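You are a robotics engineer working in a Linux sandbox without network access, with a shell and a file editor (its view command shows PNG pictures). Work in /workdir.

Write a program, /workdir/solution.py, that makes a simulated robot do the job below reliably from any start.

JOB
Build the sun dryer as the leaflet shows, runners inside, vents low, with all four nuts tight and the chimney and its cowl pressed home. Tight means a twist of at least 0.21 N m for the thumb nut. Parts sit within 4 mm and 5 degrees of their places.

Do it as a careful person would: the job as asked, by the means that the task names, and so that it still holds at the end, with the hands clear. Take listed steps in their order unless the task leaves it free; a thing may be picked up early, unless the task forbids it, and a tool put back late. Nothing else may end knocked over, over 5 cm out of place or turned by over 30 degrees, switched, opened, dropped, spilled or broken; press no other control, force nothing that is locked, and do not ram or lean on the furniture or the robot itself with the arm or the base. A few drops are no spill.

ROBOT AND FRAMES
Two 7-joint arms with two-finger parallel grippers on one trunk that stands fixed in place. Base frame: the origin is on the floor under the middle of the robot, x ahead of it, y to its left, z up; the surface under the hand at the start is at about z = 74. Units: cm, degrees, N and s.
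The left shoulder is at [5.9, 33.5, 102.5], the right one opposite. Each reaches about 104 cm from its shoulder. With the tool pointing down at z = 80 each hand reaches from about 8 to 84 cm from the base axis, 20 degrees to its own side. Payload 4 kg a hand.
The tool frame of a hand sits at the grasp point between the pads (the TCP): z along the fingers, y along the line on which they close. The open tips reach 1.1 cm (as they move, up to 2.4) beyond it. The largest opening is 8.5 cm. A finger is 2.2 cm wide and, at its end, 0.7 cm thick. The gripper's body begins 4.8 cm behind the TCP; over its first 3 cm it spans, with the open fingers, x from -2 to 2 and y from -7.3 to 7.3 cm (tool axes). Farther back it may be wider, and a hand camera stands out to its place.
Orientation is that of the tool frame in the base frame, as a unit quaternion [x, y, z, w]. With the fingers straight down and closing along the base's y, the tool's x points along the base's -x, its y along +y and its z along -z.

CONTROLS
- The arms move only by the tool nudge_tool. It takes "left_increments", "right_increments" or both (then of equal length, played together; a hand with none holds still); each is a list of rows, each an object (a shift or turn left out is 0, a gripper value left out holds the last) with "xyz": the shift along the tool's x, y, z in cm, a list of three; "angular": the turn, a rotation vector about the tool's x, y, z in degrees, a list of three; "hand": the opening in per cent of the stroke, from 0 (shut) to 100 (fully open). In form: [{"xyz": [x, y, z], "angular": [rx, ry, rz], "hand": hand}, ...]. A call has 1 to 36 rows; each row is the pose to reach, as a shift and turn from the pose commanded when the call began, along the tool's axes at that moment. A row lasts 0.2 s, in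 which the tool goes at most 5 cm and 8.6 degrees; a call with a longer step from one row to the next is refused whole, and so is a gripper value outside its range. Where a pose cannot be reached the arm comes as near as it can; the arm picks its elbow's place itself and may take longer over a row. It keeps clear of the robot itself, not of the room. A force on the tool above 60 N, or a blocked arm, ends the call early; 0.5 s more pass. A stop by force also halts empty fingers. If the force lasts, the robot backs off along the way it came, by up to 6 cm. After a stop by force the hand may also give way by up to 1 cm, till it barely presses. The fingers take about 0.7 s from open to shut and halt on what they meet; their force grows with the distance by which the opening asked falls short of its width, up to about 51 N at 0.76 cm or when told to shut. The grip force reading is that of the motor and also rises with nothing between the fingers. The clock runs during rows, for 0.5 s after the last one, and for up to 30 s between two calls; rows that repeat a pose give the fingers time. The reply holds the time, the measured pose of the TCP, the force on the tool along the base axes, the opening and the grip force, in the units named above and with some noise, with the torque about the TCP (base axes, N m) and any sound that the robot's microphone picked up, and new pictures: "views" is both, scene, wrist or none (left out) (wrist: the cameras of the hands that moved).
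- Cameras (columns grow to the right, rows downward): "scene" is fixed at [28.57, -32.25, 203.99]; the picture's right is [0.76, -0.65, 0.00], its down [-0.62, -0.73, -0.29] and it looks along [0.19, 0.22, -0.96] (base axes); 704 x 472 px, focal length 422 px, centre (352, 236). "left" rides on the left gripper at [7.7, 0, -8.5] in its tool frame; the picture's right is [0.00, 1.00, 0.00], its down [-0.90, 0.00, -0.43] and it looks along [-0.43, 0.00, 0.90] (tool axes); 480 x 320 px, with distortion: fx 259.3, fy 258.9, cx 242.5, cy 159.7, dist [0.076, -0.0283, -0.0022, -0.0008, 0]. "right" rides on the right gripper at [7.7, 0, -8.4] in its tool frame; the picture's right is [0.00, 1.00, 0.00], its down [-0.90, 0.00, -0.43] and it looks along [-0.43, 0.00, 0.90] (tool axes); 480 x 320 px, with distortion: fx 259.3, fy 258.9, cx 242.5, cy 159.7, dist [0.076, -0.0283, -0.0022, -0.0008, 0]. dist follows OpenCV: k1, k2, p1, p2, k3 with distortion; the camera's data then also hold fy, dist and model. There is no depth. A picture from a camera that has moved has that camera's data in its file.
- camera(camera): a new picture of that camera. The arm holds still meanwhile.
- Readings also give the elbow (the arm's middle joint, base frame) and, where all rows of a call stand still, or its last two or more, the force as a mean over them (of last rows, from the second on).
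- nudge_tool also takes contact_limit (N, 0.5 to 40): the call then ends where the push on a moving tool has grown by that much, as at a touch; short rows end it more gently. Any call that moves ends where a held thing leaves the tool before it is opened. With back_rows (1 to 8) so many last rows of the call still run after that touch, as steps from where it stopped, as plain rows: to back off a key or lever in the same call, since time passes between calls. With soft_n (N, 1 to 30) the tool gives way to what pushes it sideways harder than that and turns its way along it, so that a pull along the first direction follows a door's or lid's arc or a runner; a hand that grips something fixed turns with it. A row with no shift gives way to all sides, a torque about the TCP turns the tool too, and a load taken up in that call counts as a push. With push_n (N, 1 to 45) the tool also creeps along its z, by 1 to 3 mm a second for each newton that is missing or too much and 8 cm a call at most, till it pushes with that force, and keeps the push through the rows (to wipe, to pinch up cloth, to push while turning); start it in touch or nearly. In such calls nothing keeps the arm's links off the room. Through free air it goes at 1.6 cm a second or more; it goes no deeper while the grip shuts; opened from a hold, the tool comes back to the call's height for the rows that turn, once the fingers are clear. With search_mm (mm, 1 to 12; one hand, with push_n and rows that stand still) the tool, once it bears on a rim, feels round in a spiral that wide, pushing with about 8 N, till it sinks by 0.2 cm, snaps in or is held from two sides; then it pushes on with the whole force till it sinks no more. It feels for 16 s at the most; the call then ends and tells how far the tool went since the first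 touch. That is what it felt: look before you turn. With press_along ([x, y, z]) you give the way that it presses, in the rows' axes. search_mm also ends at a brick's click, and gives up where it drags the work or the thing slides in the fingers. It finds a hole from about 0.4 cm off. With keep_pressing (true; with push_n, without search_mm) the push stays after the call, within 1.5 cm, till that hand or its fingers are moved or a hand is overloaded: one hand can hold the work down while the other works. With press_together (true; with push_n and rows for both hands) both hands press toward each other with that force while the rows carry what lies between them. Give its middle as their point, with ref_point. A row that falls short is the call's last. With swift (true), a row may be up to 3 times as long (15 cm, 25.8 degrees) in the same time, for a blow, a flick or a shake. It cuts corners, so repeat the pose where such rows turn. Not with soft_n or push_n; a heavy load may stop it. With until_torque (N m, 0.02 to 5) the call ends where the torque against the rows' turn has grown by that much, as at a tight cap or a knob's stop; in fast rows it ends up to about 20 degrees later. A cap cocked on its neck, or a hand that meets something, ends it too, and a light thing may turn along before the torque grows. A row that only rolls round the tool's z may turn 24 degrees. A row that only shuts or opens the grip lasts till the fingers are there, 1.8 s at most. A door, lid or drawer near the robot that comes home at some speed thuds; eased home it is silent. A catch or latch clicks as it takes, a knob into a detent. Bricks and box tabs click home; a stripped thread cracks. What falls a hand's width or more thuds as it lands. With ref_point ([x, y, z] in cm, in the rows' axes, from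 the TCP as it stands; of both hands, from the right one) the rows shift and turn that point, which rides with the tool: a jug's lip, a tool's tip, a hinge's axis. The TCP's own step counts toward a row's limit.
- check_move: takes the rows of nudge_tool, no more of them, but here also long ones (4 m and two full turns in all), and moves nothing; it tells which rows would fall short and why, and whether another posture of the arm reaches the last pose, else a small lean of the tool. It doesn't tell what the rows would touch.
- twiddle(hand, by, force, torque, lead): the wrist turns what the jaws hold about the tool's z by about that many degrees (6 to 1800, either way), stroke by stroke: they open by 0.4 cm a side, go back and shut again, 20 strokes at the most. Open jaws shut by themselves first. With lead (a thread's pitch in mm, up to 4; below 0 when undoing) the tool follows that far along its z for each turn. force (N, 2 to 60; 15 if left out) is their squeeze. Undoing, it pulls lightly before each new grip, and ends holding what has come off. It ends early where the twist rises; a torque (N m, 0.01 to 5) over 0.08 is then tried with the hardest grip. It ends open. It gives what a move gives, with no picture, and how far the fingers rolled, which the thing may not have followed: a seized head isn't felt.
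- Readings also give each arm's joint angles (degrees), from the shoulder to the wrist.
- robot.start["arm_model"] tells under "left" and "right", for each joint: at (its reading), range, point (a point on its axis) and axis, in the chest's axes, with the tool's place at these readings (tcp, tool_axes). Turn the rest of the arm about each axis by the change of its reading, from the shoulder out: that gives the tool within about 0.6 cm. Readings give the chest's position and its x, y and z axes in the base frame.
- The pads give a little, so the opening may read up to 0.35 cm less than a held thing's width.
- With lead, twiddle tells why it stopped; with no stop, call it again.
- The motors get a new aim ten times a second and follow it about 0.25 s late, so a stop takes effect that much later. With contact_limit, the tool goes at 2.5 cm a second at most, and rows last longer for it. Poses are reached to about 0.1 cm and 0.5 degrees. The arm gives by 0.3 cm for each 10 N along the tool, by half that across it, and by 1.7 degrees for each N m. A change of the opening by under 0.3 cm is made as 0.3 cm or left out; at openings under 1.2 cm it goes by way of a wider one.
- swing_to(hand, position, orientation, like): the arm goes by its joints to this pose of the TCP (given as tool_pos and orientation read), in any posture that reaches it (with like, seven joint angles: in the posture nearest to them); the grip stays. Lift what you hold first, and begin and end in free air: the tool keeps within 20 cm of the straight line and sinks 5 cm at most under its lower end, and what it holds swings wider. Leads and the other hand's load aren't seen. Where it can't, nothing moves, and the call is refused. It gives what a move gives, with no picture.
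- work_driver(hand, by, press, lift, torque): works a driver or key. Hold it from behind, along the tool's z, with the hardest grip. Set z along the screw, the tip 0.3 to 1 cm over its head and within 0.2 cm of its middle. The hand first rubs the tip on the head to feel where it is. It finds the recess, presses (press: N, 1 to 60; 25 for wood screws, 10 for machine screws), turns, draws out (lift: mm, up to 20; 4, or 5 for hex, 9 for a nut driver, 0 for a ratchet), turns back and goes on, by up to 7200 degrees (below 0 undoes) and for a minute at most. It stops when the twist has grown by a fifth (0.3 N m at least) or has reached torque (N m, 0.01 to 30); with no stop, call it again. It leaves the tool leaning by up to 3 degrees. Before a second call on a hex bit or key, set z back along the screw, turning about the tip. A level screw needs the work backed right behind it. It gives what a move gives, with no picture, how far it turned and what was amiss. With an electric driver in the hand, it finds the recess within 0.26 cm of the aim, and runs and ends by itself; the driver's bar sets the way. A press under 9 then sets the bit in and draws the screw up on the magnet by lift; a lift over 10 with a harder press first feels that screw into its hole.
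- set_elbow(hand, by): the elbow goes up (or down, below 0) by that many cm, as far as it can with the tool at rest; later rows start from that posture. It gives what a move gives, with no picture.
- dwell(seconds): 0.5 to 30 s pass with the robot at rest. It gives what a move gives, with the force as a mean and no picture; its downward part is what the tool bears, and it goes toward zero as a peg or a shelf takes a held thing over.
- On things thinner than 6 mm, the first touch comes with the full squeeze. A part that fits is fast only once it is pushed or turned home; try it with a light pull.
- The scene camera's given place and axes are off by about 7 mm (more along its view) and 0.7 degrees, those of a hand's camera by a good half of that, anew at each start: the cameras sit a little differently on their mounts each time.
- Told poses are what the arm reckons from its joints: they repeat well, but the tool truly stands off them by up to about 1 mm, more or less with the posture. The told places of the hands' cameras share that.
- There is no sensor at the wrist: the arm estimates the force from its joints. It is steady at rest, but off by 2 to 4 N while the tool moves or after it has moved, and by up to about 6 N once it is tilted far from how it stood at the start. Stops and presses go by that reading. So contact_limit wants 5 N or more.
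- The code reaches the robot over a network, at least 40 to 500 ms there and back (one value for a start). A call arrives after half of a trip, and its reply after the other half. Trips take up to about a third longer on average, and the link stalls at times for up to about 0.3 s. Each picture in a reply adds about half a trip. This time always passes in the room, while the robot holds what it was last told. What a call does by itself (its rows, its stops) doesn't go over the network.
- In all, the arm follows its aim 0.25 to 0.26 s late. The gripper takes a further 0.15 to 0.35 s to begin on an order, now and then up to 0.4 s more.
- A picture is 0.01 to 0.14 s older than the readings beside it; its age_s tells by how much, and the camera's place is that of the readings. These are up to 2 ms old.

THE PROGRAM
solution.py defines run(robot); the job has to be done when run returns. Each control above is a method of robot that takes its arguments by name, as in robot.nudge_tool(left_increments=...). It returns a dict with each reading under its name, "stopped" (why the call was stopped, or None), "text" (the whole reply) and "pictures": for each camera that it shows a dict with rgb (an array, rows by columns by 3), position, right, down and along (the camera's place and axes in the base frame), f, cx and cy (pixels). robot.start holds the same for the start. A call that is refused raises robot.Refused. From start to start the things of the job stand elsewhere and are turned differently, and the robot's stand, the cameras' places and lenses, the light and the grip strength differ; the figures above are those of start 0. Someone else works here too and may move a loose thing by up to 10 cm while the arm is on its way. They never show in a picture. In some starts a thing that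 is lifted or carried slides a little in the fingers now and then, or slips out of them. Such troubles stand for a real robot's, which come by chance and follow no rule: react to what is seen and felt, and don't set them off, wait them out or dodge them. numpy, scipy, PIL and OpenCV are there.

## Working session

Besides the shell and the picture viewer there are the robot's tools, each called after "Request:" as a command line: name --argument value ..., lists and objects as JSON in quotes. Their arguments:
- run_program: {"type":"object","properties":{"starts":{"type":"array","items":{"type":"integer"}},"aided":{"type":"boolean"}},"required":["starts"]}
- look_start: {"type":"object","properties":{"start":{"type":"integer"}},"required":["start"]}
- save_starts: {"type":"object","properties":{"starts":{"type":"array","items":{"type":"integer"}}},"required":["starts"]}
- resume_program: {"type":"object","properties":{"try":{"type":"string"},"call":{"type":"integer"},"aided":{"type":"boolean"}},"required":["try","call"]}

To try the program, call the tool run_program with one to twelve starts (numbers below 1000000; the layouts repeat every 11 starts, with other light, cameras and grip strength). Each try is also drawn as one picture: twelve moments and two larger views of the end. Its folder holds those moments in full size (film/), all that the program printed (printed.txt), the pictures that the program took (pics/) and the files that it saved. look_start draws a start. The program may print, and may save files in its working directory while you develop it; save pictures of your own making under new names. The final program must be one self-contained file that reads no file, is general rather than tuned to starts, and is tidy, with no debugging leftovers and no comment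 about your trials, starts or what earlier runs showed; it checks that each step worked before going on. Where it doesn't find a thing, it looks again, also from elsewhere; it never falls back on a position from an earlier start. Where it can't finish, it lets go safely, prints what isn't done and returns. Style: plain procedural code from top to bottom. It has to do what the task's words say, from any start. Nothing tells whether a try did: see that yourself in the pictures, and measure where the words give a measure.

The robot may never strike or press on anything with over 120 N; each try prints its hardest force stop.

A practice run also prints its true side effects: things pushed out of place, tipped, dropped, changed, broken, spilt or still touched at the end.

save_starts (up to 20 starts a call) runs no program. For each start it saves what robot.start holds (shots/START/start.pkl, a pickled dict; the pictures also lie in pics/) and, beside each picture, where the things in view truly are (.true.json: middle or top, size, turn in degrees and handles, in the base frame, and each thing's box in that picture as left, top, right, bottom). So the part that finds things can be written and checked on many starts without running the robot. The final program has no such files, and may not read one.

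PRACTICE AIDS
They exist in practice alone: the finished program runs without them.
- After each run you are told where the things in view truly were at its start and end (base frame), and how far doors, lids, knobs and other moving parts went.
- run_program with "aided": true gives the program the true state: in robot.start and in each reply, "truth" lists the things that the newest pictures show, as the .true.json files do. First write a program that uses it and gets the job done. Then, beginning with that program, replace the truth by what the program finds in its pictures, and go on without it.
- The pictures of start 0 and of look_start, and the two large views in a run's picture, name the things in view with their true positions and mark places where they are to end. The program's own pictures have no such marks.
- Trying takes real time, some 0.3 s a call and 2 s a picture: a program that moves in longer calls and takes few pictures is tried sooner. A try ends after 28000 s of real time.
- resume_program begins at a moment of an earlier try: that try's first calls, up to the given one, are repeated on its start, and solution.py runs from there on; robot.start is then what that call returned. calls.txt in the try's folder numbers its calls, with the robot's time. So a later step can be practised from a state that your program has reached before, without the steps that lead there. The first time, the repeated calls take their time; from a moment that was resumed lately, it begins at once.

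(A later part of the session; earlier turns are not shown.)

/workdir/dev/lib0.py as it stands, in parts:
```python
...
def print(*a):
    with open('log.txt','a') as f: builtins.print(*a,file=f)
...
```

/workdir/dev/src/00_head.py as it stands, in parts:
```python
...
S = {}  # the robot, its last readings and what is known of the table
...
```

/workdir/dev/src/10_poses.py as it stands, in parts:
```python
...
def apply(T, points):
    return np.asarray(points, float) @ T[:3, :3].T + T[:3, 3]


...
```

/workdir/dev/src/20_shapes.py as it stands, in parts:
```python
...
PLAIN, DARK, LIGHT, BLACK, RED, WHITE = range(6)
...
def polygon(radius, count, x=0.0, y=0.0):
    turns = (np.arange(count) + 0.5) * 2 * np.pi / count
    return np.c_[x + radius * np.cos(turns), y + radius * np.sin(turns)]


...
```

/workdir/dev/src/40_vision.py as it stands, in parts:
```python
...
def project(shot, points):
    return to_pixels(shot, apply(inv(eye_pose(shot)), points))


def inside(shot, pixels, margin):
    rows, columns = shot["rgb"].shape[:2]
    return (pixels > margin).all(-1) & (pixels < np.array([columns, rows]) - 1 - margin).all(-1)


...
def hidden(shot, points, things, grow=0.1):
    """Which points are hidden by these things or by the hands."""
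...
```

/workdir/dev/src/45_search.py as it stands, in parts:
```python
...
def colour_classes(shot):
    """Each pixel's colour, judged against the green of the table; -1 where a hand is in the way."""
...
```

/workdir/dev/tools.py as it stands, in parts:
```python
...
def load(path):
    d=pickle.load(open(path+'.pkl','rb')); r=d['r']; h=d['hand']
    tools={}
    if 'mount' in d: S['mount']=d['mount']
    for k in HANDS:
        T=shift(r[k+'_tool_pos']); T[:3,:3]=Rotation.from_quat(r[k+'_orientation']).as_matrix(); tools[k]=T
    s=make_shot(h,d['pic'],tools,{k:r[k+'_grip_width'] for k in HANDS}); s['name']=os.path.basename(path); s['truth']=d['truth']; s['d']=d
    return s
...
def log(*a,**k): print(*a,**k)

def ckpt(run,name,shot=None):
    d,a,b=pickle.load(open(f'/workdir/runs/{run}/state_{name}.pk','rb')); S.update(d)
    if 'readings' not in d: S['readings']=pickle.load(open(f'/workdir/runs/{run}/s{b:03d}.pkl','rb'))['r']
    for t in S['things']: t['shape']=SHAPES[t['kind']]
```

```bash
cd /workdir; cat dev/tools.py dev/debug.py; cat dev/show.py; ls runs; cat dev/t.py | head -50
```

```text
import glob,pickle,os,sys
import numpy as np
np.set_printoptions(precision=3,suppress=True,linewidth=200)
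SRC=''.join(open(f).read() for f in sorted(glob.glob('/workdir/dev/src/*.py')))
exec(compile(SRC,'SRC','exec'),globals())
S['mount error']={h:np.eye(4) for h in HANDS}
S['mount']={h:frame(np.array([7.686,0,-8.455]),np.array([-0.43,0,0.903]),Y) for h in HANDS}
S['green']={h:np.array([98.,122,95]) for h in HANDS}
K6=np.array([1,1,1,57.3,57.3,57.3])
def load(path):
    d=pickle.load(open(path+'.pkl','rb')); r=d['r']; h=d['hand']
    tools={}
    if 'mount' in d: S['mount']=d['mount']
    for k in HANDS:
        T=shift(r[k+'_tool_pos']); T[:3,:3]=Rotation.from_quat(r[k+'_orientation']).as_matrix(); tools[k]=T
    s=make_shot(h,d['pic'],tools,{k:r[k+'_grip_width'] for k in HANDS}); s['name']=os.path.basename(path); s['truth']=d['truth']; s['d']=d
    return s
def draw(shot,things,others=(),sc=3,crop=None,flip=True,gamma=0.8):
    im=cv2.resize(shot['rgb'][:,:,::-1].astype(np.uint8),None,fx=sc,fy=sc,interpolation=cv2.INTER_CUBIC)
    im=(255*(im/255.)**gamma).astype(np.uint8)
    allp=[]
    for t in things:
        P,T,o=visible_edges(shot,t,list(others)+list(things))
        if not len(P): continue
        px=(project(shot,apply(pose_in(shot,t),P))+0.5)*sc-0.5
        allp.append(px)
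        for p,k in zip(px,o): cv2.circle(im,tuple(np.round(p*16).astype(int)),16,(255,0,255) if k else (255,255,0),-1,cv2.LINE_AA,4)
    if crop is not None and allp:
        c=(np.vstack(allp).min(0)+np.vstack(allp).max(0))/2
        im=cv2.getRectSubPix(im,crop,tuple(map(float,c)))
    if flip: im=np.ascontiguousarray(im[::-1,::-1])
    cv2.putText(im,shot.get('name',''),(5,18),0,0.6,(0,255,255),2)
    return im
def sheet(ims,cols,out='/workdir/view/a.png'):
    ims=list(ims)
    while len(ims)%cols: ims.append(ims[0]*0)
    cv2.imwrite(out,np.vstack([np.hstack(ims[i:i+cols]) for i in range(0,len(ims),cols)]))
def rectify(shot,T,x0,x1,y0,y1,res,grid=1,gamma=0.8):
    xs=np.arange(x0,x1,1/res); ys=np.arange(y1,y0,-1/res)
    P=np.stack(list(np.meshgrid(xs,ys))+[np.zeros((len(ys),len(xs)))],-1)
    px=project(shot,apply(T,P)).astype(np.float32)
    im=cv2.remap(shot['rgb'][:,:,::-1].astype(np.uint8),px,None,cv2.INTER_CUBIC)
    im=(255*(im/255.)**gamma).astype(np.uint8)
    for x in np.arange(np.ceil(x0/grid)*grid,x1,grid):
        cv2.putText(im,'%g'%x,(int((x-x0)*res)-4,12),0,0.4,(0,255,255),1)
        for y in np.arange(np.ceil(y0/grid)*grid,y1,grid): cv2.circle(im,(int(round((x-x0)*res)),int(round((y1-y)*res))),1,(255,255,0),-1)
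    for y in np.arange(np.ceil(y0/grid)*grid,y1,grid): cv2.putText(im,'%g'%y,(1,int((y1-y)*res)+4),0,0.4,(0,255,255),1)
    return im
def shapefit(shots,build,p0,free,reaches=(4,3,2,2,2),others=(),wob=None):
    """build(p)->list of things; fits the named parameters by finite differences"""
    p=dict(p0)
    for reach in reaches:
        J=[];r=[];w=[]
        for si,s in enumerate(shots):
            th=build(p); alt=[build({**p,k:p[k]+1e-4}) for k in free]
            for i,t in enumerate(th):
                if t.get('only in',s) is not s: continue
                P,T,o=visible_edges(s,t,list(others)+th)
                if not len(P): continue
                W=apply(pose_in(s,t),P); px=project(s,W); al=unit(project(s,apply(pose_in(s,t),P+0.01*T))-px); n=np.c_[al[:,1],-al[:,0]]
                off,c=match_edges(s,px,n,reach); j=np.zeros((len(P),len(free)))
                for k,a in enumerate(alt):
                    P2,_,_=visible_edges(s,a[i],list(others)+a)
                    if len(P2)==len(P): j[:,k]=((project(s,apply(pose_in(s,a[i]),P2))-px)*n).sum(1)/1e-4
                    else: c=c*0
                J.append(j); r.append(off); w.append(np.clip((c-1.5)/8,0,1)*np.where(o,1,0.5))
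        J=np.vstack(J); r=np.concatenate(r); w=np.concatenate(w); x=np.zeros(len(free))
        for sc in np.geomspace(0.6*reach,0.2*reach,6):
            ww=w/(1+((r-J@x)/sc)**2)**2
            H=(J.T*ww)@J+np.eye(len(free))*1; x=np.linalg.solve(H,(J.T*ww)@r)
        for k,d in zip(free,x): p[k]+=d
    sd=0.4*np.sqrt(np.diag(np.linalg.inv(H)))
    print('  '.join('%s=%.3f(%.3f)'%(k,p[k],s) for k,s in zip(free,sd)),'| med',np.median(abs(r[w>0.3])).round(3))
    return p

def start_of(n):
    d=pickle.load(open(f'/workdir/shots/{n}/start.pkl','rb')); learn_arms(d); S.update(readings=d,things=[],table=74.0); return d
def restore(s):
    d=s['d']; S['mount']=d['mount']; S['mount error']=dict(d['err']); S['table']=d['table']; S['readings']=d['r']
    S['things']=[{**t,'shape':SHAPES[t['kind']]} for t in d['things'] if t['kind'] in SHAPES]; return S['things']
start_of(0)

KINDS={'dryer base':('base',1.2),'corner post':('post',-5.8),'end wall':('end wall',-5.5),'vented wall':('vented wall',-5.5),'heat plate':('heat plate',-1.4),'drying screen':('screen',-1.4),'glazed lid':('lid',-1.85),'thermometer':('thermometer',-1.7),'thumb nut':('nut',-0.85)}
def true_things(truths):
    out=[]
    for tr in truths:
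        for t in tr or []:
            k,dz=KINDS[t['name']]
            P=shift(np.array(t['centre'],float))@turn(Z,t['yaw'])@shift(0,-0.39*(k=='end wall'),dz)
            if not any(o['kind']==k and np.linalg.norm(o['pose'][:3,3]-P[:3,3])<0.5 for o in out): out.append({**make_thing(k,P),'tilt':t.get('tilt')})
    return out
def survey_data(n,run='007'):
    shots=[load(f[:-4]) for f in sorted(glob.glob(f'/workdir/runs/{run}_start{n}/s*.pkl'))]
    restore(shots[0]); S['things']=[]
    return shots,true_things([s['truth'] for s in shots])

PAL=np.array([(60,110,60),(30,60,130),(80,220,240),(0,0,0),(0,0,255),(255,255,255)],np.uint8)
def classim(s):
    c=colour_classes(s); im=PAL[c]; im[c<0]=(160,80,160); return cv2.resize(np.ascontiguousarray(im[::-1,::-1]),None,fx=2,fy=2,interpolation=0)

def state(n):
    start_of(n); r=S['readings']
    d,truth=pickle.load(open(f'/workdir/view/state{n}.pk','rb')); S.update(d); S['readings']=r
    for t in S['things']: t['shape']=SHAPES[t['kind']]
    if not any(t['kind']=='end wall' for t in S['things']):
        import json
        row=sorted([t for t in truth if t['kind'].endswith('wall')],key=lambda t:t['pose'][0,3])
        for t in row: t['pose']=frame(t['pose'][:3,3],Z,row[0]['pose'][:3,0])
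        S['things']+=row; add_rack(row)
    if not any(t['kind']=='screen' for t in S['things']): S['things']+=[t for t in truth if t['kind']=='screen']
    return truth
def log(*a,**k): print(*a,**k)

def ckpt(run,name,shot=None):
    d,a,b=pickle.load(open(f'/workdir/runs/{run}/state_{name}.pk','rb')); S.update(d)
    if 'readings' not in d: S['readings']=pickle.load(open(f'/workdir/runs/{run}/s{b:03d}.pkl','rb'))['r']
    for t in S['things']: t['shape']=SHAPES[t['kind']]
# ---- dev-only instrumentation
import pickle as _pk, time as _time, traceback as _tb, os as _os
np.set_printoptions(precision=2,suppress=True,linewidth=200)
_T0=_time.time(); _N=[0,0]
def log(*a,**k):
    with open('log.txt','a') as f: print(*a,file=f,**k)
_command=command
def command(name,**k):
    want=None
    for h in HANDS:
        if h+'_increments' in k:
            row=k[h+'_increments'][-1]; want=tool_pose(h)@shift(row.get('xyz',[0,0,0]))@turn(row.get('angular',[0,0,0]))
    try: r=_command(name,**k)
    except Trouble as e:
        log('REFUSED',name,e); raise
    _N[0]+=1
    h='left' if 'left_increments' in k else 'right' if 'right_increments' in k else k.get('hand')
    st=[f.name for f in _tb.extract_stack()[:-1] if f.name not in('_run_module_as_main','_run_code','command','follow','move','<module>','run','<lambda>','<genexpr>','<listcomp>')][-3:]
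    if name=='camera': _N.append(r); del _N[2:-1]
    elif h in HANDS and 'left_tool_pos' in r:
        o={a:b for a,b in k.items() if not a.endswith('increments') and a not in('hand','position','orientation','like')}
        e='' if want is None else 'e=%s'%np.r_[(tool_pose(h)-want)[:3,3],rotvec(tool_pose(h)@inv(want))].round(2).tolist()
        log(f"#{_N[0]} t={r['t']} rt={_time.time()-_T0:.0f} {'/'.join(st)} {h[0]} {name[:5]} n={len(k.get(h+'_increments',[]))} {o or ''} p={r[h+'_tool_pos']} {e} F={r[h+'_wrist_force']} T={r[h+'_wrist_torque']} w={r[h+'_grip_width']} q={np.round(r[h+'_joint angles']).astype(int).tolist()} {r['stopped'] or ''}",
            *[l for l in r['text'].split('\n') if not l.startswith(('left_','right_','t:','chest','stopped','left joints allow','right joints allow'))])
    return r
_photo=photo
def photo(hand):
    s=_photo(hand); _N[1]+=1; r=_N[-1]; s['name']='s%03d'%_N[1]
    _pk.dump(dict(pic=r['pictures'][hand],hand=hand,r={k:v for k,v in S['readings'].items() if k not in('pictures','text','truth','arm_model')},truth=r.get('truth'),
        mount=S['mount'],err=S['mount error'],table=S['table'],things=[{k:v for k,v in t.items() if k in('kind','pose','hand','placed','width','stray')} for t in S['things']]),open(s['name']+'.pkl','wb'))
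    log(f"#{_N[0]} photo {hand} {s['name']}")
    return s
K6=np.array([1,1,1,57.3,57.3,57.3])
def checkpoint(name):
    for t in S['things']: t.pop('failed',None)
    d={k:v for k,v in S.items() if k not in('robot','readings')}; d['readings']={k:v for k,v in S['readings'].items() if k not in('pictures','truth','arm_model')}
    _pk.dump((d,_N[0],_N[1]),open(f'state_{name}.pk','wb')); log('CHECKPOINT',name,'call',_N[0])
def resume(robot,path):
    d,_N[0],_N[1]=_pk.load(open('/workdir/runs/'+path,'rb')); S.update(d); S['robot']=robot; S.setdefault('heard','')
    S['readings']=robot.start if 'left_tool_pos' in robot.start else _command('dwell',seconds=0.5)
    for t in S['things']:
        if t['kind'] in SHAPES: t['shape']=SHAPES[t['kind']]
def inventory():
    for t in S['things']: log(t['kind'],where(t)[:3,3],'yaw %.1f tip %.1f seen %.2f'%(heading(where(t)),tipped(t),t.get('seen',0)),'placed' if t.get('placed') else '')
exec(open('/workdir/dev/tools.py').read())
# show.py cols scale run:n[:kind,kind] ...
ims=[]
for a in sys.argv[3:]:
    run,n,*k=a.split(':'); s=load(f'/workdir/runs/{run}/s{int(n):03d}'); th=restore(s); k=k[0].split(',') if k else []
    ims.append(draw(s,[t for t in th if t['kind'] in k or ('h' in k and t.get('hand'))],th,sc=float(sys.argv[2])))
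sheet(ims,int(sys.argv[1]))
002_start8
003_start8
005_start8
006_start1
007_start0
007_start1
007_start10
007_start2
007_start3
007_start4
007_start5
007_start6
007_start7
007_start8
007_start9
008_start1
009_start1
010_start1
011_start1
012_start1
013_start1
014_start1
015_start1
016_start1
017_start1
018_start1
019_start11
019_start13
019_start14
019_start15
020_start13
020_start14
020_start15
020_start16
021_start17
021_start18
021_start19
021_start20
021_start21
022_start12
022_start16
022_start17
022_start19
022_start20
023_start23
023_start24
023_start27
023_start28
023_start30
023_start31
exec(open('/workdir/dev/tools.py').read())
ims=[]
for run,n in(('023_start23',107),('023_start23',117),('023_start31',None),('023_start28',None)):
    ckpt(run,'0'); f=f'/workdir/runs/{run}/s{n:03d}' if n else sorted(glob.glob(f'/workdir/runs/{run}/s[0-9]*.pkl'))[-4][:-4]
    s=load(f); th=restore(s)
    rgb=cv2.GaussianBlur(s["rgb"], (0, 0), 0.7)[::2, ::2] + 1; c=classim(s); br=np.log(rgb/S['green'][s['hand']]).mean(2)
    ims+=[draw(s,[],th,sc=1),c,cv2.applyColorMap(cv2.resize(((br[::-1,::-1]+1.25)*102).clip(0,255).astype(np.uint8),(480,320)),cv2.COLORMAP_JET)]
sheet(ims,3)
```

```bash
cd /workdir; cat > dev/t.py <<'E'
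exec(open('/workdir/dev/tools.py').read())
for run in sorted(glob.glob('/workdir/runs/02[0-3]_*')):
    run=os.path.basename(run)
    if not os.path.exists(f'runs/{run}/state_0.pk'): continue
    d,a,b=pickle.load(open(f'runs/{run}/state_0.pk','rb'))
    ckpt(run,'0'); th=list(S['things']); err=dict(S['mount error'])
    res={}
    for i in range(1,min(b,16)+1):
        s=load(f'runs/{run}/s{i:03d}'); S['mount error']=err; c=colour_classes(s)
        br=np.log((cv2.GaussianBlur(s["rgb"], (0, 0), 0.7)[::2, ::2] + 1)/S['green'][s['hand']]).mean(2)
        for t in th:
            if t['kind']=='lid': P=np.array([(x,y,1.1) for x in range(-10,11,2) for y in (-6,-5,-4,4,5,6)],float)
            elif t['kind']=='cowl': P=np.c_[polygon(1.7,12),np.full(12,3.3)]
            elif t['kind']=='thermometer': P=np.c_[polygon(1.0,12),np.full(12,3.45)]
            else: continue
            W=apply(t['pose'],P); px=project(s,W); ok=inside(s,px,6)&~hidden(s,W+0.3*Z,[o for o in th if o is not t])
            q=(px[ok]/2).round().astype(int)
            res.setdefault(t['kind'],[]).append(np.c_[br[q[:,1],q[:,0]],c[q[:,1],q[:,0]]])
    print(run,*['%s n=%d W%.2f B%.2f br %s |'%(k[:4],len(v),(v[:,1]==WHITE).mean(),(v[:,1]==BLACK).mean(),np.percentile(v[:,0],[10,50,90]).round(2)) for k,v in ((k,np.vstack(v)) for k,v in sorted(res.items()))])
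E
python3 dev/t.py
```

```text
020_start13 cowl n=12 W0.83 B0.00 br [0.21 0.59 0.74] | lid n=117 W0.42 B0.00 br [0.14 0.26 0.44] | ther n=41 W1.00 B0.00 br [0.7  0.71 0.83] |
020_start14 cowl n=41 W0.68 B0.00 br [0.15 0.45 0.87] | lid n=114 W0.38 B0.00 br [0.11 0.28 0.49] | ther n=46 W1.00 B0.00 br [0.66 0.72 0.79] |
020_start15 cowl n=60 W0.77 B0.00 br [0.18 0.47 0.76] | lid n=165 W0.08 B0.00 br [0.04 0.17 0.28] | ther n=24 W1.00 B0.00 br [0.66 0.69 0.71] |
020_start16 cowl n=72 W0.69 B0.00 br [0.04 0.5  0.84] | lid n=152 W0.11 B0.00 br [0.11 0.21 0.33] | ther n=67 W0.99 B0.00 br [0.68 0.71 0.85] |
021_start17 cowl n=77 W0.90 B0.00 br [0.29 0.65 0.91] | lid n=125 W0.25 B0.00 br [0.14 0.26 0.38] | ther n=60 W1.00 B0.00 br [0.74 0.81 0.87] |
021_start18 cowl n=53 W0.79 B0.00 br [0.28 0.56 0.92] | lid n=114 W0.28 B0.00 br [0.1  0.23 0.45] | ther n=55 W1.00 B0.00 br [0.71 0.81 0.92] |
021_start19 cowl n=65 W0.66 B0.00 br [0.29 0.59 0.92] | lid n=115 W0.41 B0.00 br [0.21 0.4  0.57] | ther n=60 W0.95 B0.00 br [0.38 0.6  0.69] |
021_start20 cowl n=29 W0.79 B0.00 br [0.19 0.52 0.93] | lid n=160 W0.21 B0.00 br [0.1  0.22 0.45] | ther n=51 W1.00 B0.00 br [0.77 0.88 1.  ] |
021_start21 cowl n=71 W0.77 B0.00 br [0.07 0.52 0.87] | lid n=181 W0.14 B0.00 br [0.04 0.18 0.28] | ther n=70 W0.99 B0.00 br [0.7  0.78 0.88] |
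022_start12 cowl n=72 W0.76 B0.00 br [0.29 0.53 0.79] | lid n=129 W0.25 B0.00 br [0.16 0.24 0.42] | ther n=66 W0.97 B0.00 br [0.72 0.81 0.83] |
022_start16 cowl n=72 W0.72 B0.00 br [0.06 0.5  0.84] | lid n=150 W0.14 B0.00 br [0.1  0.2  0.34] | ther n=70 W0.99 B0.00 br [0.67 0.71 0.84] |
022_start17 cowl n=78 W0.87 B0.00 br [0.28 0.68 0.91] | lid n=123 W0.25 B0.00 br [0.14 0.26 0.39] | ther n=60 W1.00 B0.00 br [0.74 0.82 0.86] |
022_start19 cowl n=65 W0.68 B0.00 br [0.29 0.58 0.93] | lid n=115 W0.41 B0.00 br [0.21 0.4  0.56] | ther n=30 W0.67 B0.00 br [-0.39  0.14  0.66] |
022_start20 cowl n=29 W0.90 B0.00 br [0.19 0.51 0.92] | lid n=162 W0.25 B0.00 br [0.1  0.23 0.48] | ther n=51 W1.00 B0.00 br [0.78 0.88 0.97] |
023_start23 cowl n=71 W0.69 B0.00 br [0.24 0.48 0.76] | lid n=123 W0.25 B0.00 br [0.1  0.22 0.43] | ther n=72 W0.94 B0.00 br [0.72 0.81 0.89] |
023_start24 cowl n=12 W0.83 B0.00 br [0.22 0.61 0.68] | lid n=128 W0.42 B0.00 br [0.15 0.29 0.49] | ther n=44 W1.00 B0.00 br [0.62 0.7  0.9 ] |
023_start27 cowl n=72 W0.69 B0.00 br [0.06 0.49 0.78] | lid n=155 W0.12 B0.00 br [0.1  0.2  0.34] | ther n=74 W0.96 B0.00 br [0.69 0.73 0.79] |
023_start28 cowl n=79 W0.82 B0.00 br [0.28 0.63 0.89] | lid n=123 W0.28 B0.00 br [0.15 0.26 0.41] | ther n=60 W1.00 B0.00 br [0.78 0.82 0.87] |
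023_start30 cowl n=67 W0.79 B0.00 br [0.29 0.62 0.98] | lid n=116 W0.50 B0.00 br [0.2  0.35 0.52] | ther n=72 W0.89 B0.00 br [0.51 0.57 0.73] |
023_start31 cowl n=28 W0.82 B0.00 br [0.16 0.51 0.94] | lid n=166 W0.11 B0.00 br [0.14 0.26 0.44] | ther n=38 W1.00 B0.00 br [0.74 0.78 0.89] |
```

```bash
cd /workdir; cat dev/ed.py; cat dev/drops.py; cat dev/plan_all.py | head -50; cat dev/m0.py dev/m1.py; cat dev/sum.sh
```

```text
def sub(f,a,b):
    f='/workdir/dev/src/'+f; s=open(f).read(); assert s.count(a)==1,(f,a,s.count(a)); open(f,'w').write(s.replace(a,b))
def setdef(f,name,new):
    import re
    f='/workdir/dev/src/'+f; s=open(f).read()
    m=re.search(r'^def '+name+r'\(.*?(?=\n\n\n|\n*\Z)',s,re.S|re.M); assert m,name
    open(f,'w').write(s[:m.start()]+new.strip('\n')+s[m.end():])
from plan_all import *
rng=np.random.default_rng(int(sys.argv[1]))
LAYS={'post':(0,[turn(Y,90)]),'end wall':(1,[turn(X,90),turn(X,-82)]),'vented wall':(2,[turn(X,90)]),'nut':(7,[turn(Y,90),turn(Y,180)]),'chimney':(8,[turn(Y,92),turn(Y,180),turn(Y,0)]),
 'thermometer':(9,[turn(Y,47),turn(Y,90),turn(Y,180)]),'cowl':(10,[turn(Y,63),turn(Y,90),turn(Y,155)])}
for kind in sys.argv[2].split(','):
  k,lays=LAYS[kind]
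  for lay in lays:
    out=[]
    for rep in range(int(sys.argv[3])):
        n=rng.choice([0,1,2,3,4,5,7,9]); state(n); advance_to(k); _,hk,places,entry=STEPS[k]; host=next(t for t in built() if t['kind']==hk); task=mktask(kind,host,places,entry)
        th=loose(kind)[0]; home=th['pose'][:3,3]; S['things']=without(S['things'],[th]); th.pop('rack',None); th['stray']=True
        for i in range(400):
            p=home+(host['pose'][:3,3]-home)*rng.uniform(0,1.1)+rng.normal(size=3)*(4+i/20)
            th['pose']=shift(p[0],p[1],0)@turn(Z,rng.uniform(0,360))@lay@shift(-th['shape']['bounds'][0,:3])
            fl=floor_under(p); th['pose']=raised(th['pose'],fl-lowest_point(th)+0.02)
            if inside_table(p)>3 and (fl<78 or 'wall' not in kind) and min(gap_between(raised(th['pose'],0.1),th['shape'],o['pose'],o['shape']) for o in S['things'])>0: break
        S['things'].append(th)
        out.append('L%d(%.0f,%.0f,%.0f) '%(n,p[0],p[1],fl-74)+try_plan(kind,task,[th])[2])
    print(kind,round(angle(lay[:3,2],Z)),' | '.join(out),flush=True)
exec(open('/workdir/dev/tools.py').read())
import time
def mktask(kind,host,places,entry):
    proud=PROUD.get(kind,0)
    return {"targets": [host["pose"] @ raised(place, proud) @ turn(Z, yaw) for place in places for yaw in range(0, 360, REPEATS.get(kind, 45))],"rise": entry + HOVER, "steepest": STEEPEST.get(kind, 55)}
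def try_plan(kind,task,parts):
    t0=time.time()
    for plan in (transfer,pick_to_hand_over):
        if ways:=[(way,part) for part in parts if (way:=plan(part,task))]:
            way,thing=min(ways,key=lambda c:c[0][0])
            return thing,way,'%s%s %.1f/%.0f/%.0fs'%('H:' if plan is not transfer else '',way[1][0],way[0],slant(as_taken(thing)@way[2].pose),time.time()-t0)
    return parts[0],None,'NONE %.0fs'%(time.time()-t0)
def advance_to(upto,verbose=False):
    out=[]
    for kind,hk,places,entry in STEPS[:upto]:
        host=next(t for t in built() if t['kind']==hk); out.append(kind[:4]+':')
        while (v:=vacant(kind,host,places)) and loose(kind):
            task=mktask(kind,host,v,entry); parts=loose(kind)[:1 if 'wall' in kind else None]
            thing,way,txt=try_plan(kind,task,parts) if verbose else (parts[0],None,''); out.append(txt)
            thing.update(pose=way[3] if way and len(way)>3 else task['targets'][0],placed=True); thing.pop('rack',None)
    return ' '.join(out)
if __name__=='__main__':
    for n in map(int,sys.argv[1:]):
        state(n); print(n,advance_to(11,True),flush=True)
def spin_nut(hand,nut,degrees):
    nut['turned']=2000; return 'skipped'
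def twist_borne(hand): return 1
def run(robot):
    resume(robot,'011_start1/state_7.pk')
    log(build(STEPS[7:]))
    for hand in HANDS: put_away(hand)
#!/bin/bash
# sum.sh run... : troubles, relays, searches and the end of each run
for r in "$@"; do echo "== $r $(grep -E '^#[0-9]+ t=' /workdir/runs/$r/log.txt | tail -1 | cut -d' ' -f1-3)"; dev/lg.sh $r | grep -E 'TROUBLE|RELAY|searched|second look|STEP DONE|SURVEY|REFUSED|left the tool|dryer seen|thud|crack' | sed -E 's/STEP DONE (.*)/<\1>/; s/searched.*/s/' | tr '\n' ';' | cut -c1-1500; echo; tail -4 /workdir/runs/$r/printed.txt | grep -E 'built|Error|File' | cut -c1-250; done
```

```bash
cd /workdir; grep -hE "^stray|^FOUND|^LOST" runs/02[23]_*/log.txt | cut -c1-170; echo; grep -hE "left the tool" runs/02*/log.txt | awk '{print $4}' | sort | uniq -c; for r in runs/02*; do echo $r $(grep -cE " fetch/pick_up/lift|pick_up/lift " $r/log.txt) $(grep -B0 -A3 -E "left the tool" $r/log.txt | grep TROUBLE | cut -c9-60| tr '\n' ';'); done
```

```text
stray vented wall 2 226.5 ['0.91/210/89', '0.92/210/89', '0.57/86/91', '0.57/79/91'] [ 73.18 -14.08  76.66] 4
FOUND AGAIN vented wall 3 0.75 [ 73.11 -14.12  76.74] tip 89 True
stray heat plate 3 362.4 ['0.80/279/179', '0.80/279/179', '0.66/238/1', '0.66/238/1', '0.11/-194/172'] [73.31 35.92 74.09] 8
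stray heat plate 4 347.5 ['0.66/300/179', '0.66/300/179', '0.57/247/1', '0.57/247/1', '0.13/-240/176'] [73.42 35.93 74.02] 7
FOUND AGAIN heat plate 4 0.66 [73.42 35.93 74.02] tip 179 True
FOUND AGAIN heat plate 2 0.98 [73.42 35.82 74.07] tip 180 True
stray heat plate 2 288.0 ['0.48/17/163', '0.48/17/163', '0.21/-175/22', '0.21/-175/22'] [71.24 33.59 79.89] 4
FOUND AGAIN heat plate 3 0.80 [73.35 35.77 74.12] tip 180 True
FOUND AGAIN heat plate 2 0.77 [73.29 35.86 74.16] tip 180 True
FOUND AGAIN heat plate 2 0.77 [73.46 35.69 74.21] tip 180 True
FOUND AGAIN heat plate 2 0.99 [73.42 35.83 74.1 ] tip 180 True
stray end wall 2 114.3 ['0.85/237/39', '0.84/236/141', '0.58/160/39', '0.58/145/141'] [ 64.75 -21.43  76.21] 4
FOUND AGAIN end wall 3 0.89 [ 64.69 -21.42  76.34] tip 39 True
FOUND AGAIN heat plate 2 0.81 [65.5  31.93 73.99] tip 0 False
FOUND AGAIN screen 2 0.81 [ 72.51 -54.47  73.97] tip 0 False
stray thermometer 2 5.1 ['0.63/35/47', '0.58/28/47', '0.48/17/47', '0.47/14/47', '0.41/5/47'] [37.34 11.27 74.43] 26
FOUND AGAIN thermometer 3 0.89 [37.   11.44 74.11] tip 48 True
stray thermometer 2 0.8 ['0.53/16/90', '0.63/12/47', '0.54/12/47', '0.57/10/47', '0.55/8/47'] [56.04  1.89 76.71] 26
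stray thermometer 3 0.3 ['0.40/4/47', '0.45/1/47', '0.40/-0/90', '0.36/-1/47', '0.37/-2/90'] [52.77  4.42 74.15] 26
stray thermometer 4 0.8 ['0.57/37/90', '0.54/27/90', '0.42/8/0', '0.42/4/90', '0.44/0/47'] [53.36  5.47 76.13] 26
stray thermometer 5 0.6 ['0.59/55/90', '0.57/47/90', '0.46/7/47', '0.39/-1/0', '0.41/-2/47'] [53.35  5.47 76.12] 26
FOUND AGAIN thermometer 5 0.59 [53.35  5.47 76.12] tip 90 True
stray thermometer 3 6.9 ['0.52/16/47', '0.47/16/90', '0.49/15/0', '0.45/11/47', '0.44/9/90'] [53.04  0.85 74.44] 26
stray thermometer 4 5.4 ['0.48/18/47', '0.45/13/90', '0.44/13/47', '0.42/5/47', '0.41/1/0'] [52.72  3.11 74.57] 26
stray thermometer 5 4.3 ['0.45/14/47', '0.44/14/47', '0.43/8/90', '0.42/8/90', '0.40/1/46'] [52.71  3.12 74.58] 26
stray thermometer 6 3.9 ['0.42/8/47', '0.41/7/90', '0.39/-5/1', '0.37/-5/90', '0.40/-8/90'] [52.71  3.11 74.58] 26
stray thermometer 7 3.5 ['0.46/23/47', '0.43/17/0', '0.45/14/90', '0.41/6/47', '0.40/6/47'] [54.22  0.41 74.06] 26
LOST thermometer 7 0.39 [53.04  0.85 74.44] tip 47 True
stray thermometer 14 0.5 ['0.42/7/90', '0.38/-1/47', '0.34/-3/90', '0.35/-8/90', '0.32/-10/90'] [85.65 13.82 78.75] 26
stray post 2 52.0 ['0.90/342/90', '0.82/290/90', '0.83/269/90', '0.86/224/90', '0.76/225/90'] [46.61  2.12 77.61] 8
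FOUND AGAIN post 3 0.83 [46.61  2.11 77.61] tip 90 True
FOUND AGAIN nut 3 0.90 [61.75  7.   74.  ] tip 0 False
stray vented wall 2 180.2 ['0.88/297/90', '0.88/297/90', '0.66/145/90', '0.66/144/90'] [72.83 -7.76 76.97] 4
FOUND AGAIN vented wall 3 0.93 [72.79 -7.9  76.92] tip 90 True
FOUND AGAIN vented wall 3 0.86 [79.13 -6.07 74.8 ] tip 7 False
stray chimney 2 0.1 ['0.64/41/92', '0.64/40/92', '0.64/39/92', '0.62/36/92', '0.45/7/92'] [ 31.77 -11.09  84.78] 14
stray chimney 3 0.0 ['0.40/2/92', '0.27/-2/92', '0.17/-4/92', '0.17/-4/180', '0.21/-8/92'] [ 33.14 -37.86  89.93] 14
stray chimney 4 -0.2 ['0.00/0/180', '0.00/0/0', '0.00/-2/92', '0.06/-5/92', '0.06/-6/92'] [60.4  -0.68 93.15] 14
stray chimney 5 0.1 ['0.32/-11/92', '0.10/-33/92', '0.17/-39/92', '0.06/-39/180', '0.18/-45/92'] [ 31.46 -27.87  93.74] 14
LOST chimney 5 0.23 [ 31.77 -11.09  84.78] tip 92 True
stray chimney 10 0.5 ['0.48/21/92', '0.46/16/92', '0.46/14/92', '0.39/-7/92', '0.38/-7/92'] [ 23.24 -23.76  80.9 ] 14
stray chimney 2 1.9 ['0.58/22/92', '0.63/18/92', '0.64/18/92', '0.56/19/92', '0.68/13/0'] [ 61.93 -27.87  85.32] 14
stray chimney 3 0.1 ['0.34/-4/92', '0.35/-10/92', '0.30/-15/179', '0.27/-16/92', '0.24/-17/92'] [68.6   8.32 92.47] 14
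stray chimney 4 0.3 ['0.43/9/91', '0.34/-8/92', '0.09/-83/92', '0.08/-83/92', '0.07/-85/92'] [29.14 -9.32 89.93] 14
stray chimney 5 0.3 ['0.21/-91/92', '0.18/-106/92', '0.19/-118/92', '0.10/-123/180', '0.11/-140/92'] [26.37 -3.9  84.05] 14
LOST chimney 5 0.21 [ 61.93 -27.87  85.32] tip 92 True
stray chimney 10 0.6 ['0.47/-11/0', '0.32/-46/92', '0.37/-52/180', '0.29/-56/92', '0.28/-69/92'] [86.22 11.05 74.83] 14
stray chimney 2 1.9 ['0.61/23/92', '0.67/18/92', '0.58/22/92', '0.67/18/92', '0.52/8/92'] [ 61.58 -27.46  85.58] 14
stray chimney 3 0.2 ['0.48/11/92', '0.40/1/92', '0.32/-7/92', '0.34/-11/92', '0.28/-10/92'] [69.81  6.23 93.44] 14
stray chimney 4 0.4 ['0.42/6/92', '0.42/6/92', '0.31/-15/92', '0.07/-66/92', '0.05/-76/92'] [ 29.14 -10.65  89.95] 14
stray chimney 5 0.0 ['0.43/3/92', '0.33/2/92', '0.33/0/92', '0.30/1/92', '0.15/-10/92'] [ 33.78 -22.45  97.28] 14
LOST chimney 5 0.23 [ 61.58 -27.46  85.58] tip 92 True
stray chimney 10 0.6 ['0.49/9/0', '0.31/-48/92', '0.30/-48/92', '0.27/-60/92', '0.27/-64/92'] [86.15 11.09 74.97] 14
stray chimney 2 1.9 ['0.65/18/92', '0.62/16/92', '0.53/16/92', '0.50/14/92', '0.59/9/0'] [ 57.24 -22.97  85.24] 14
stray chimney 3 -0.9 ['0.28/-61/180', '0.26/-69/92', '0.25/-75/92', '0.25/-78/92', '0.22/-77/92'] [ 50.25 -19.75  96.77] 14
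stray chimney 4 0.4 ['0.30/-30/92', '0.28/-45/92', '0.09/-85/92', '0.10/-95/92', '0.06/-94/92'] [26.24 -4.02 83.92] 14
stray chimney 5 0.2 ['0.27/-37/92', '0.26/-54/92', '0.14/-61/92', '0.13/-77/92', '0.19/-83/92'] [ 29.25 -12.54  90.14] 14
LOST chimney 5 0.23 [ 57.24 -22.97  85.24] tip 92 True
stray chimney 10 0.5 ['0.32/-8/92', '0.33/-9/92', '0.07/-58/92', '0.07/-60/180', '0.03/-59/92'] [ 29.1  -52.53  94.88] 14
stray chimney 2 1.8 ['0.62/24/92', '0.65/15/0', '0.53/20/92', '0.59/14/92', '0.57/13/92'] [ 61.87 -27.69  85.35] 14
stray chimney 3 0.1 ['0.50/12/92', '0.36/-5/92', '0.28/-9/92', '0.31/-10/92', '0.28/-11/92'] [69.57  6.03 94.11] 14
stray chimney 4 0.3 ['0.22/-37/92', '0.24/-45/92', '0.09/-55/92', '0.08/-59/92', '0.08/-70/92'] [ 28.03 -12.39  87.58] 14
stray chimney 5 0.3 ['0.21/-68/92', '0.17/-87/180', '0.16/-87/92', '0.10/-121/92', '0.07/-122/92'] [28.92 -5.28 89.43] 14
LOST chimney 5 0.29 [ 61.87 -27.69  85.35] tip 92 True
stray chimney 10 0.6 ['0.44/-29/0', '0.37/-40/92', '0.27/-47/92', '0.24/-63/92', '0.16/-66/92'] [86.14 10.99 74.93] 14
stray chimney 2 1.7 ['0.70/18/0', '0.62/17/92', '0.49/21/92', '0.57/14/92', '0.45/12/92'] [ 59.7  -25.48  80.66] 14
stray chimney 3 0.3 ['0.45/10/92', '0.45/5/1', '0.40/1/180', '0.38/2/92', '0.37/-1/92'] [71.5   7.75 87.06] 14
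stray chimney 4 0.4 ['0.51/39/92', '0.41/3/92', '0.35/-17/92', '0.15/-82/92', '0.11/-102/92'] [ 24.66 -10.    80.66] 14
stray chimney 5 0.0 ['0.57/18/92', '0.47/8/92', '0.18/-2/92', '0.16/-4/92', '0.15/-5/92'] [31.38 11.8  94.78] 14
FOUND AGAIN chimney 5 0.57 [31.38 11.8  94.78] tip 92 True
stray chimney 3 1.2 ['0.52/28/92', '0.52/24/92', '0.12/-48/92', '0.11/-47/92', '0.12/-52/92'] [29.66 -1.14 92.7 ] 14
stray chimney 4 0.9 ['0.48/44/92', '0.47/30/92', '0.17/-118/180', '0.16/-124/0', '0.15/-128/92'] [23.33 -1.5  78.5 ] 14
stray chimney 5 0.6 ['0.27/-14/92', '0.26/-16/92', '0.31/-23/180', '0.20/-24/92', '0.25/-29/0'] [ 27.04 -22.25  88.18] 14
stray chimney 6 0.5 ['0.57/75/91', '0.55/63/92', '0.54/58/92', '0.52/49/92', '0.50/41/92'] [ 23.31 -21.4   78.43] 14
stray chimney 7 0.8 ['0.43/7/92', '0.37/-28/92', '0.17/-112/180', '0.15/-141/0', '0.17/-146/92'] [ 23.36 -20.28  78.5 ] 14
LOST chimney 7 0.43 [ 23.31 -21.4   78.43] tip 91 True
stray chimney 10 0.4 ['0.43/-14/0', '0.33/-45/92', '0.26/-56/92', '0.28/-64/92', '0.22/-70/92'] [85.86 11.03 74.86] 14
stray chimney 2 1.8 ['0.69/18/92', '0.68/17/92', '0.69/16/0', '0.53/18/92', '0.47/11/92'] [ 57.12 -22.7   85.43] 14
stray chimney 3 0.1 ['0.46/8/92', '0.32/-8/92', '0.32/-11/92', '0.25/-19/92', '0.25/-22/92'] [71.13  6.27 92.86] 14
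stray chimney 4 0.3 ['0.24/-34/92', '0.21/-42/92', '0.09/-70/92', '0.04/-75/92', '0.08/-82/92'] [28.86 -4.85 89.37] 14
stray chimney 5 0.3 ['0.27/-42/92', '0.25/-46/92', '0.25/-55/92', '0.15/-58/92', '0.12/-90/92'] [ 29.11 -11.89  89.89] 14
LOST chimney 5 0.24 [ 57.12 -22.7   85.43] tip 92 True
stray end wall 2 216.6 ['0.94/202/95', '0.94/199/85', '0.66/121/95', '0.61/104/85'] [ 57.18 -24.44  77.83] 4
FOUND AGAIN end wall 3 0.80 [ 57.21 -24.43  77.85] tip 96 True
FOUND AGAIN end wall 2 0.87 [ 57.22 -24.5   77.71] tip 95 True
FOUND AGAIN end wall 2 0.79 [ 57.24 -24.56  77.74] tip 95 True
FOUND AGAIN end wall 2 0.84 [ 57.21 -24.56  77.75] tip 95 True
FOUND AGAIN end wall 2 0.88 [ 57.2  -24.57  77.77] tip 95 True
FOUND AGAIN end wall 2 0.84 [ 57.21 -24.54  77.73] tip 95 True
FOUND AGAIN end wall 2 0.79 [ 57.25 -24.52  77.73] tip 94 True
FOUND AGAIN end wall 2 0.83 [ 57.2  -24.55  77.72] tip 94 True
FOUND AGAIN heat plate 2 0.87 [71.07 31.   74.  ] tip 0 False
stray screen 2 179.4 ['0.93/369/71', '0.93/369/71'] [ 67.34 -28.05  82.87] 2
FOUND AGAIN screen 3 0.91 [ 67.35 -28.04  82.87] tip 71 True
FOUND AGAIN screen 2 0.80 [ 67.37 -28.08  82.84] tip 71 True
FOUND AGAIN screen 2 0.91 [ 67.36 -28.07  82.82] tip 71 True
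FOUND AGAIN screen 2 0.86 [ 67.3  -28.09  82.78] tip 71 True
FOUND AGAIN screen 2 0.92 [ 67.36 -28.06  82.79] tip 71 True
FOUND AGAIN screen 2 0.90 [ 67.33 -28.08  82.8 ] tip 71 True
FOUND AGAIN screen 2 0.86 [ 67.33 -28.03  82.83] tip 71 True
stray post 2 31.8 ['0.71/122/0', '0.51/37/4', '0.47/22/172', '0.51/19/174', '0.52/17/176'] [ 45.85 -29.39  77.62] 8
stray post 3 31.8 ['0.67/295/0', '0.60/171/0', '0.55/134/179', '0.60/132/0', '0.56/90/180'] [ 46.08 -29.76  78.1 ] 8
FOUND AGAIN post 3 0.67 [ 46.08 -29.76  78.1 ] tip 0 True
stray thermometer 14 1.4 ['0.92/226/48', '0.92/224/48', '0.91/220/47', '0.67/111/47', '0.65/104/47'] [31.84  6.87 73.98] 26
FOUND AGAIN heat plate 3 0.84 [67.77 41.13 74.  ] tip 0 False
FOUND AGAIN screen 3 0.91 [ 30.71 -69.52  73.99] tip 0 False
FOUND AGAIN chimney 2 0.78 [28.49  6.71 75.83] tip 92 False

      5 advance/install/travel
     13 build/advance/press_home
      3 fetch/pick_up/lift
      7 hand
      1 install/hand_over/set_opening
      2 install/travel/travel
      1 travel/travel/park
runs/020_start13 8
runs/020_start14 21
runs/020_start15 22 the right hand did not get there (stopped in row 7 (;
runs/020_start16 8 the right hand did not get there (stopped in row 5 (;
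runs/021_start17 4 the right hand did not get there (stopped in row 12 ;
runs/021_start18 19
runs/021_start19 5
runs/021_start20 20 the left hand did not get there (stopped in row 22 (;the right hand did not get there (stopped in row 7 (;
runs/021_start21 20 the chimney has left the fingers;
runs/022_start12 7
runs/022_start16 8
runs/022_start17 22 the left hand did not get there (stopped in row 4 (l;the screen has left the fingers;the thermometer has left the fingers;
runs/022_start19 17 the right hand did not get there (stopped in row 14 ;
runs/022_start20 16
runs/023_start23 18
runs/023_start24 6
runs/023_start27 12 the right hand cannot get out of the way;
runs/023_start28 21
runs/023_start30 19
runs/023_start31 20 the chimney has left the fingers;
```

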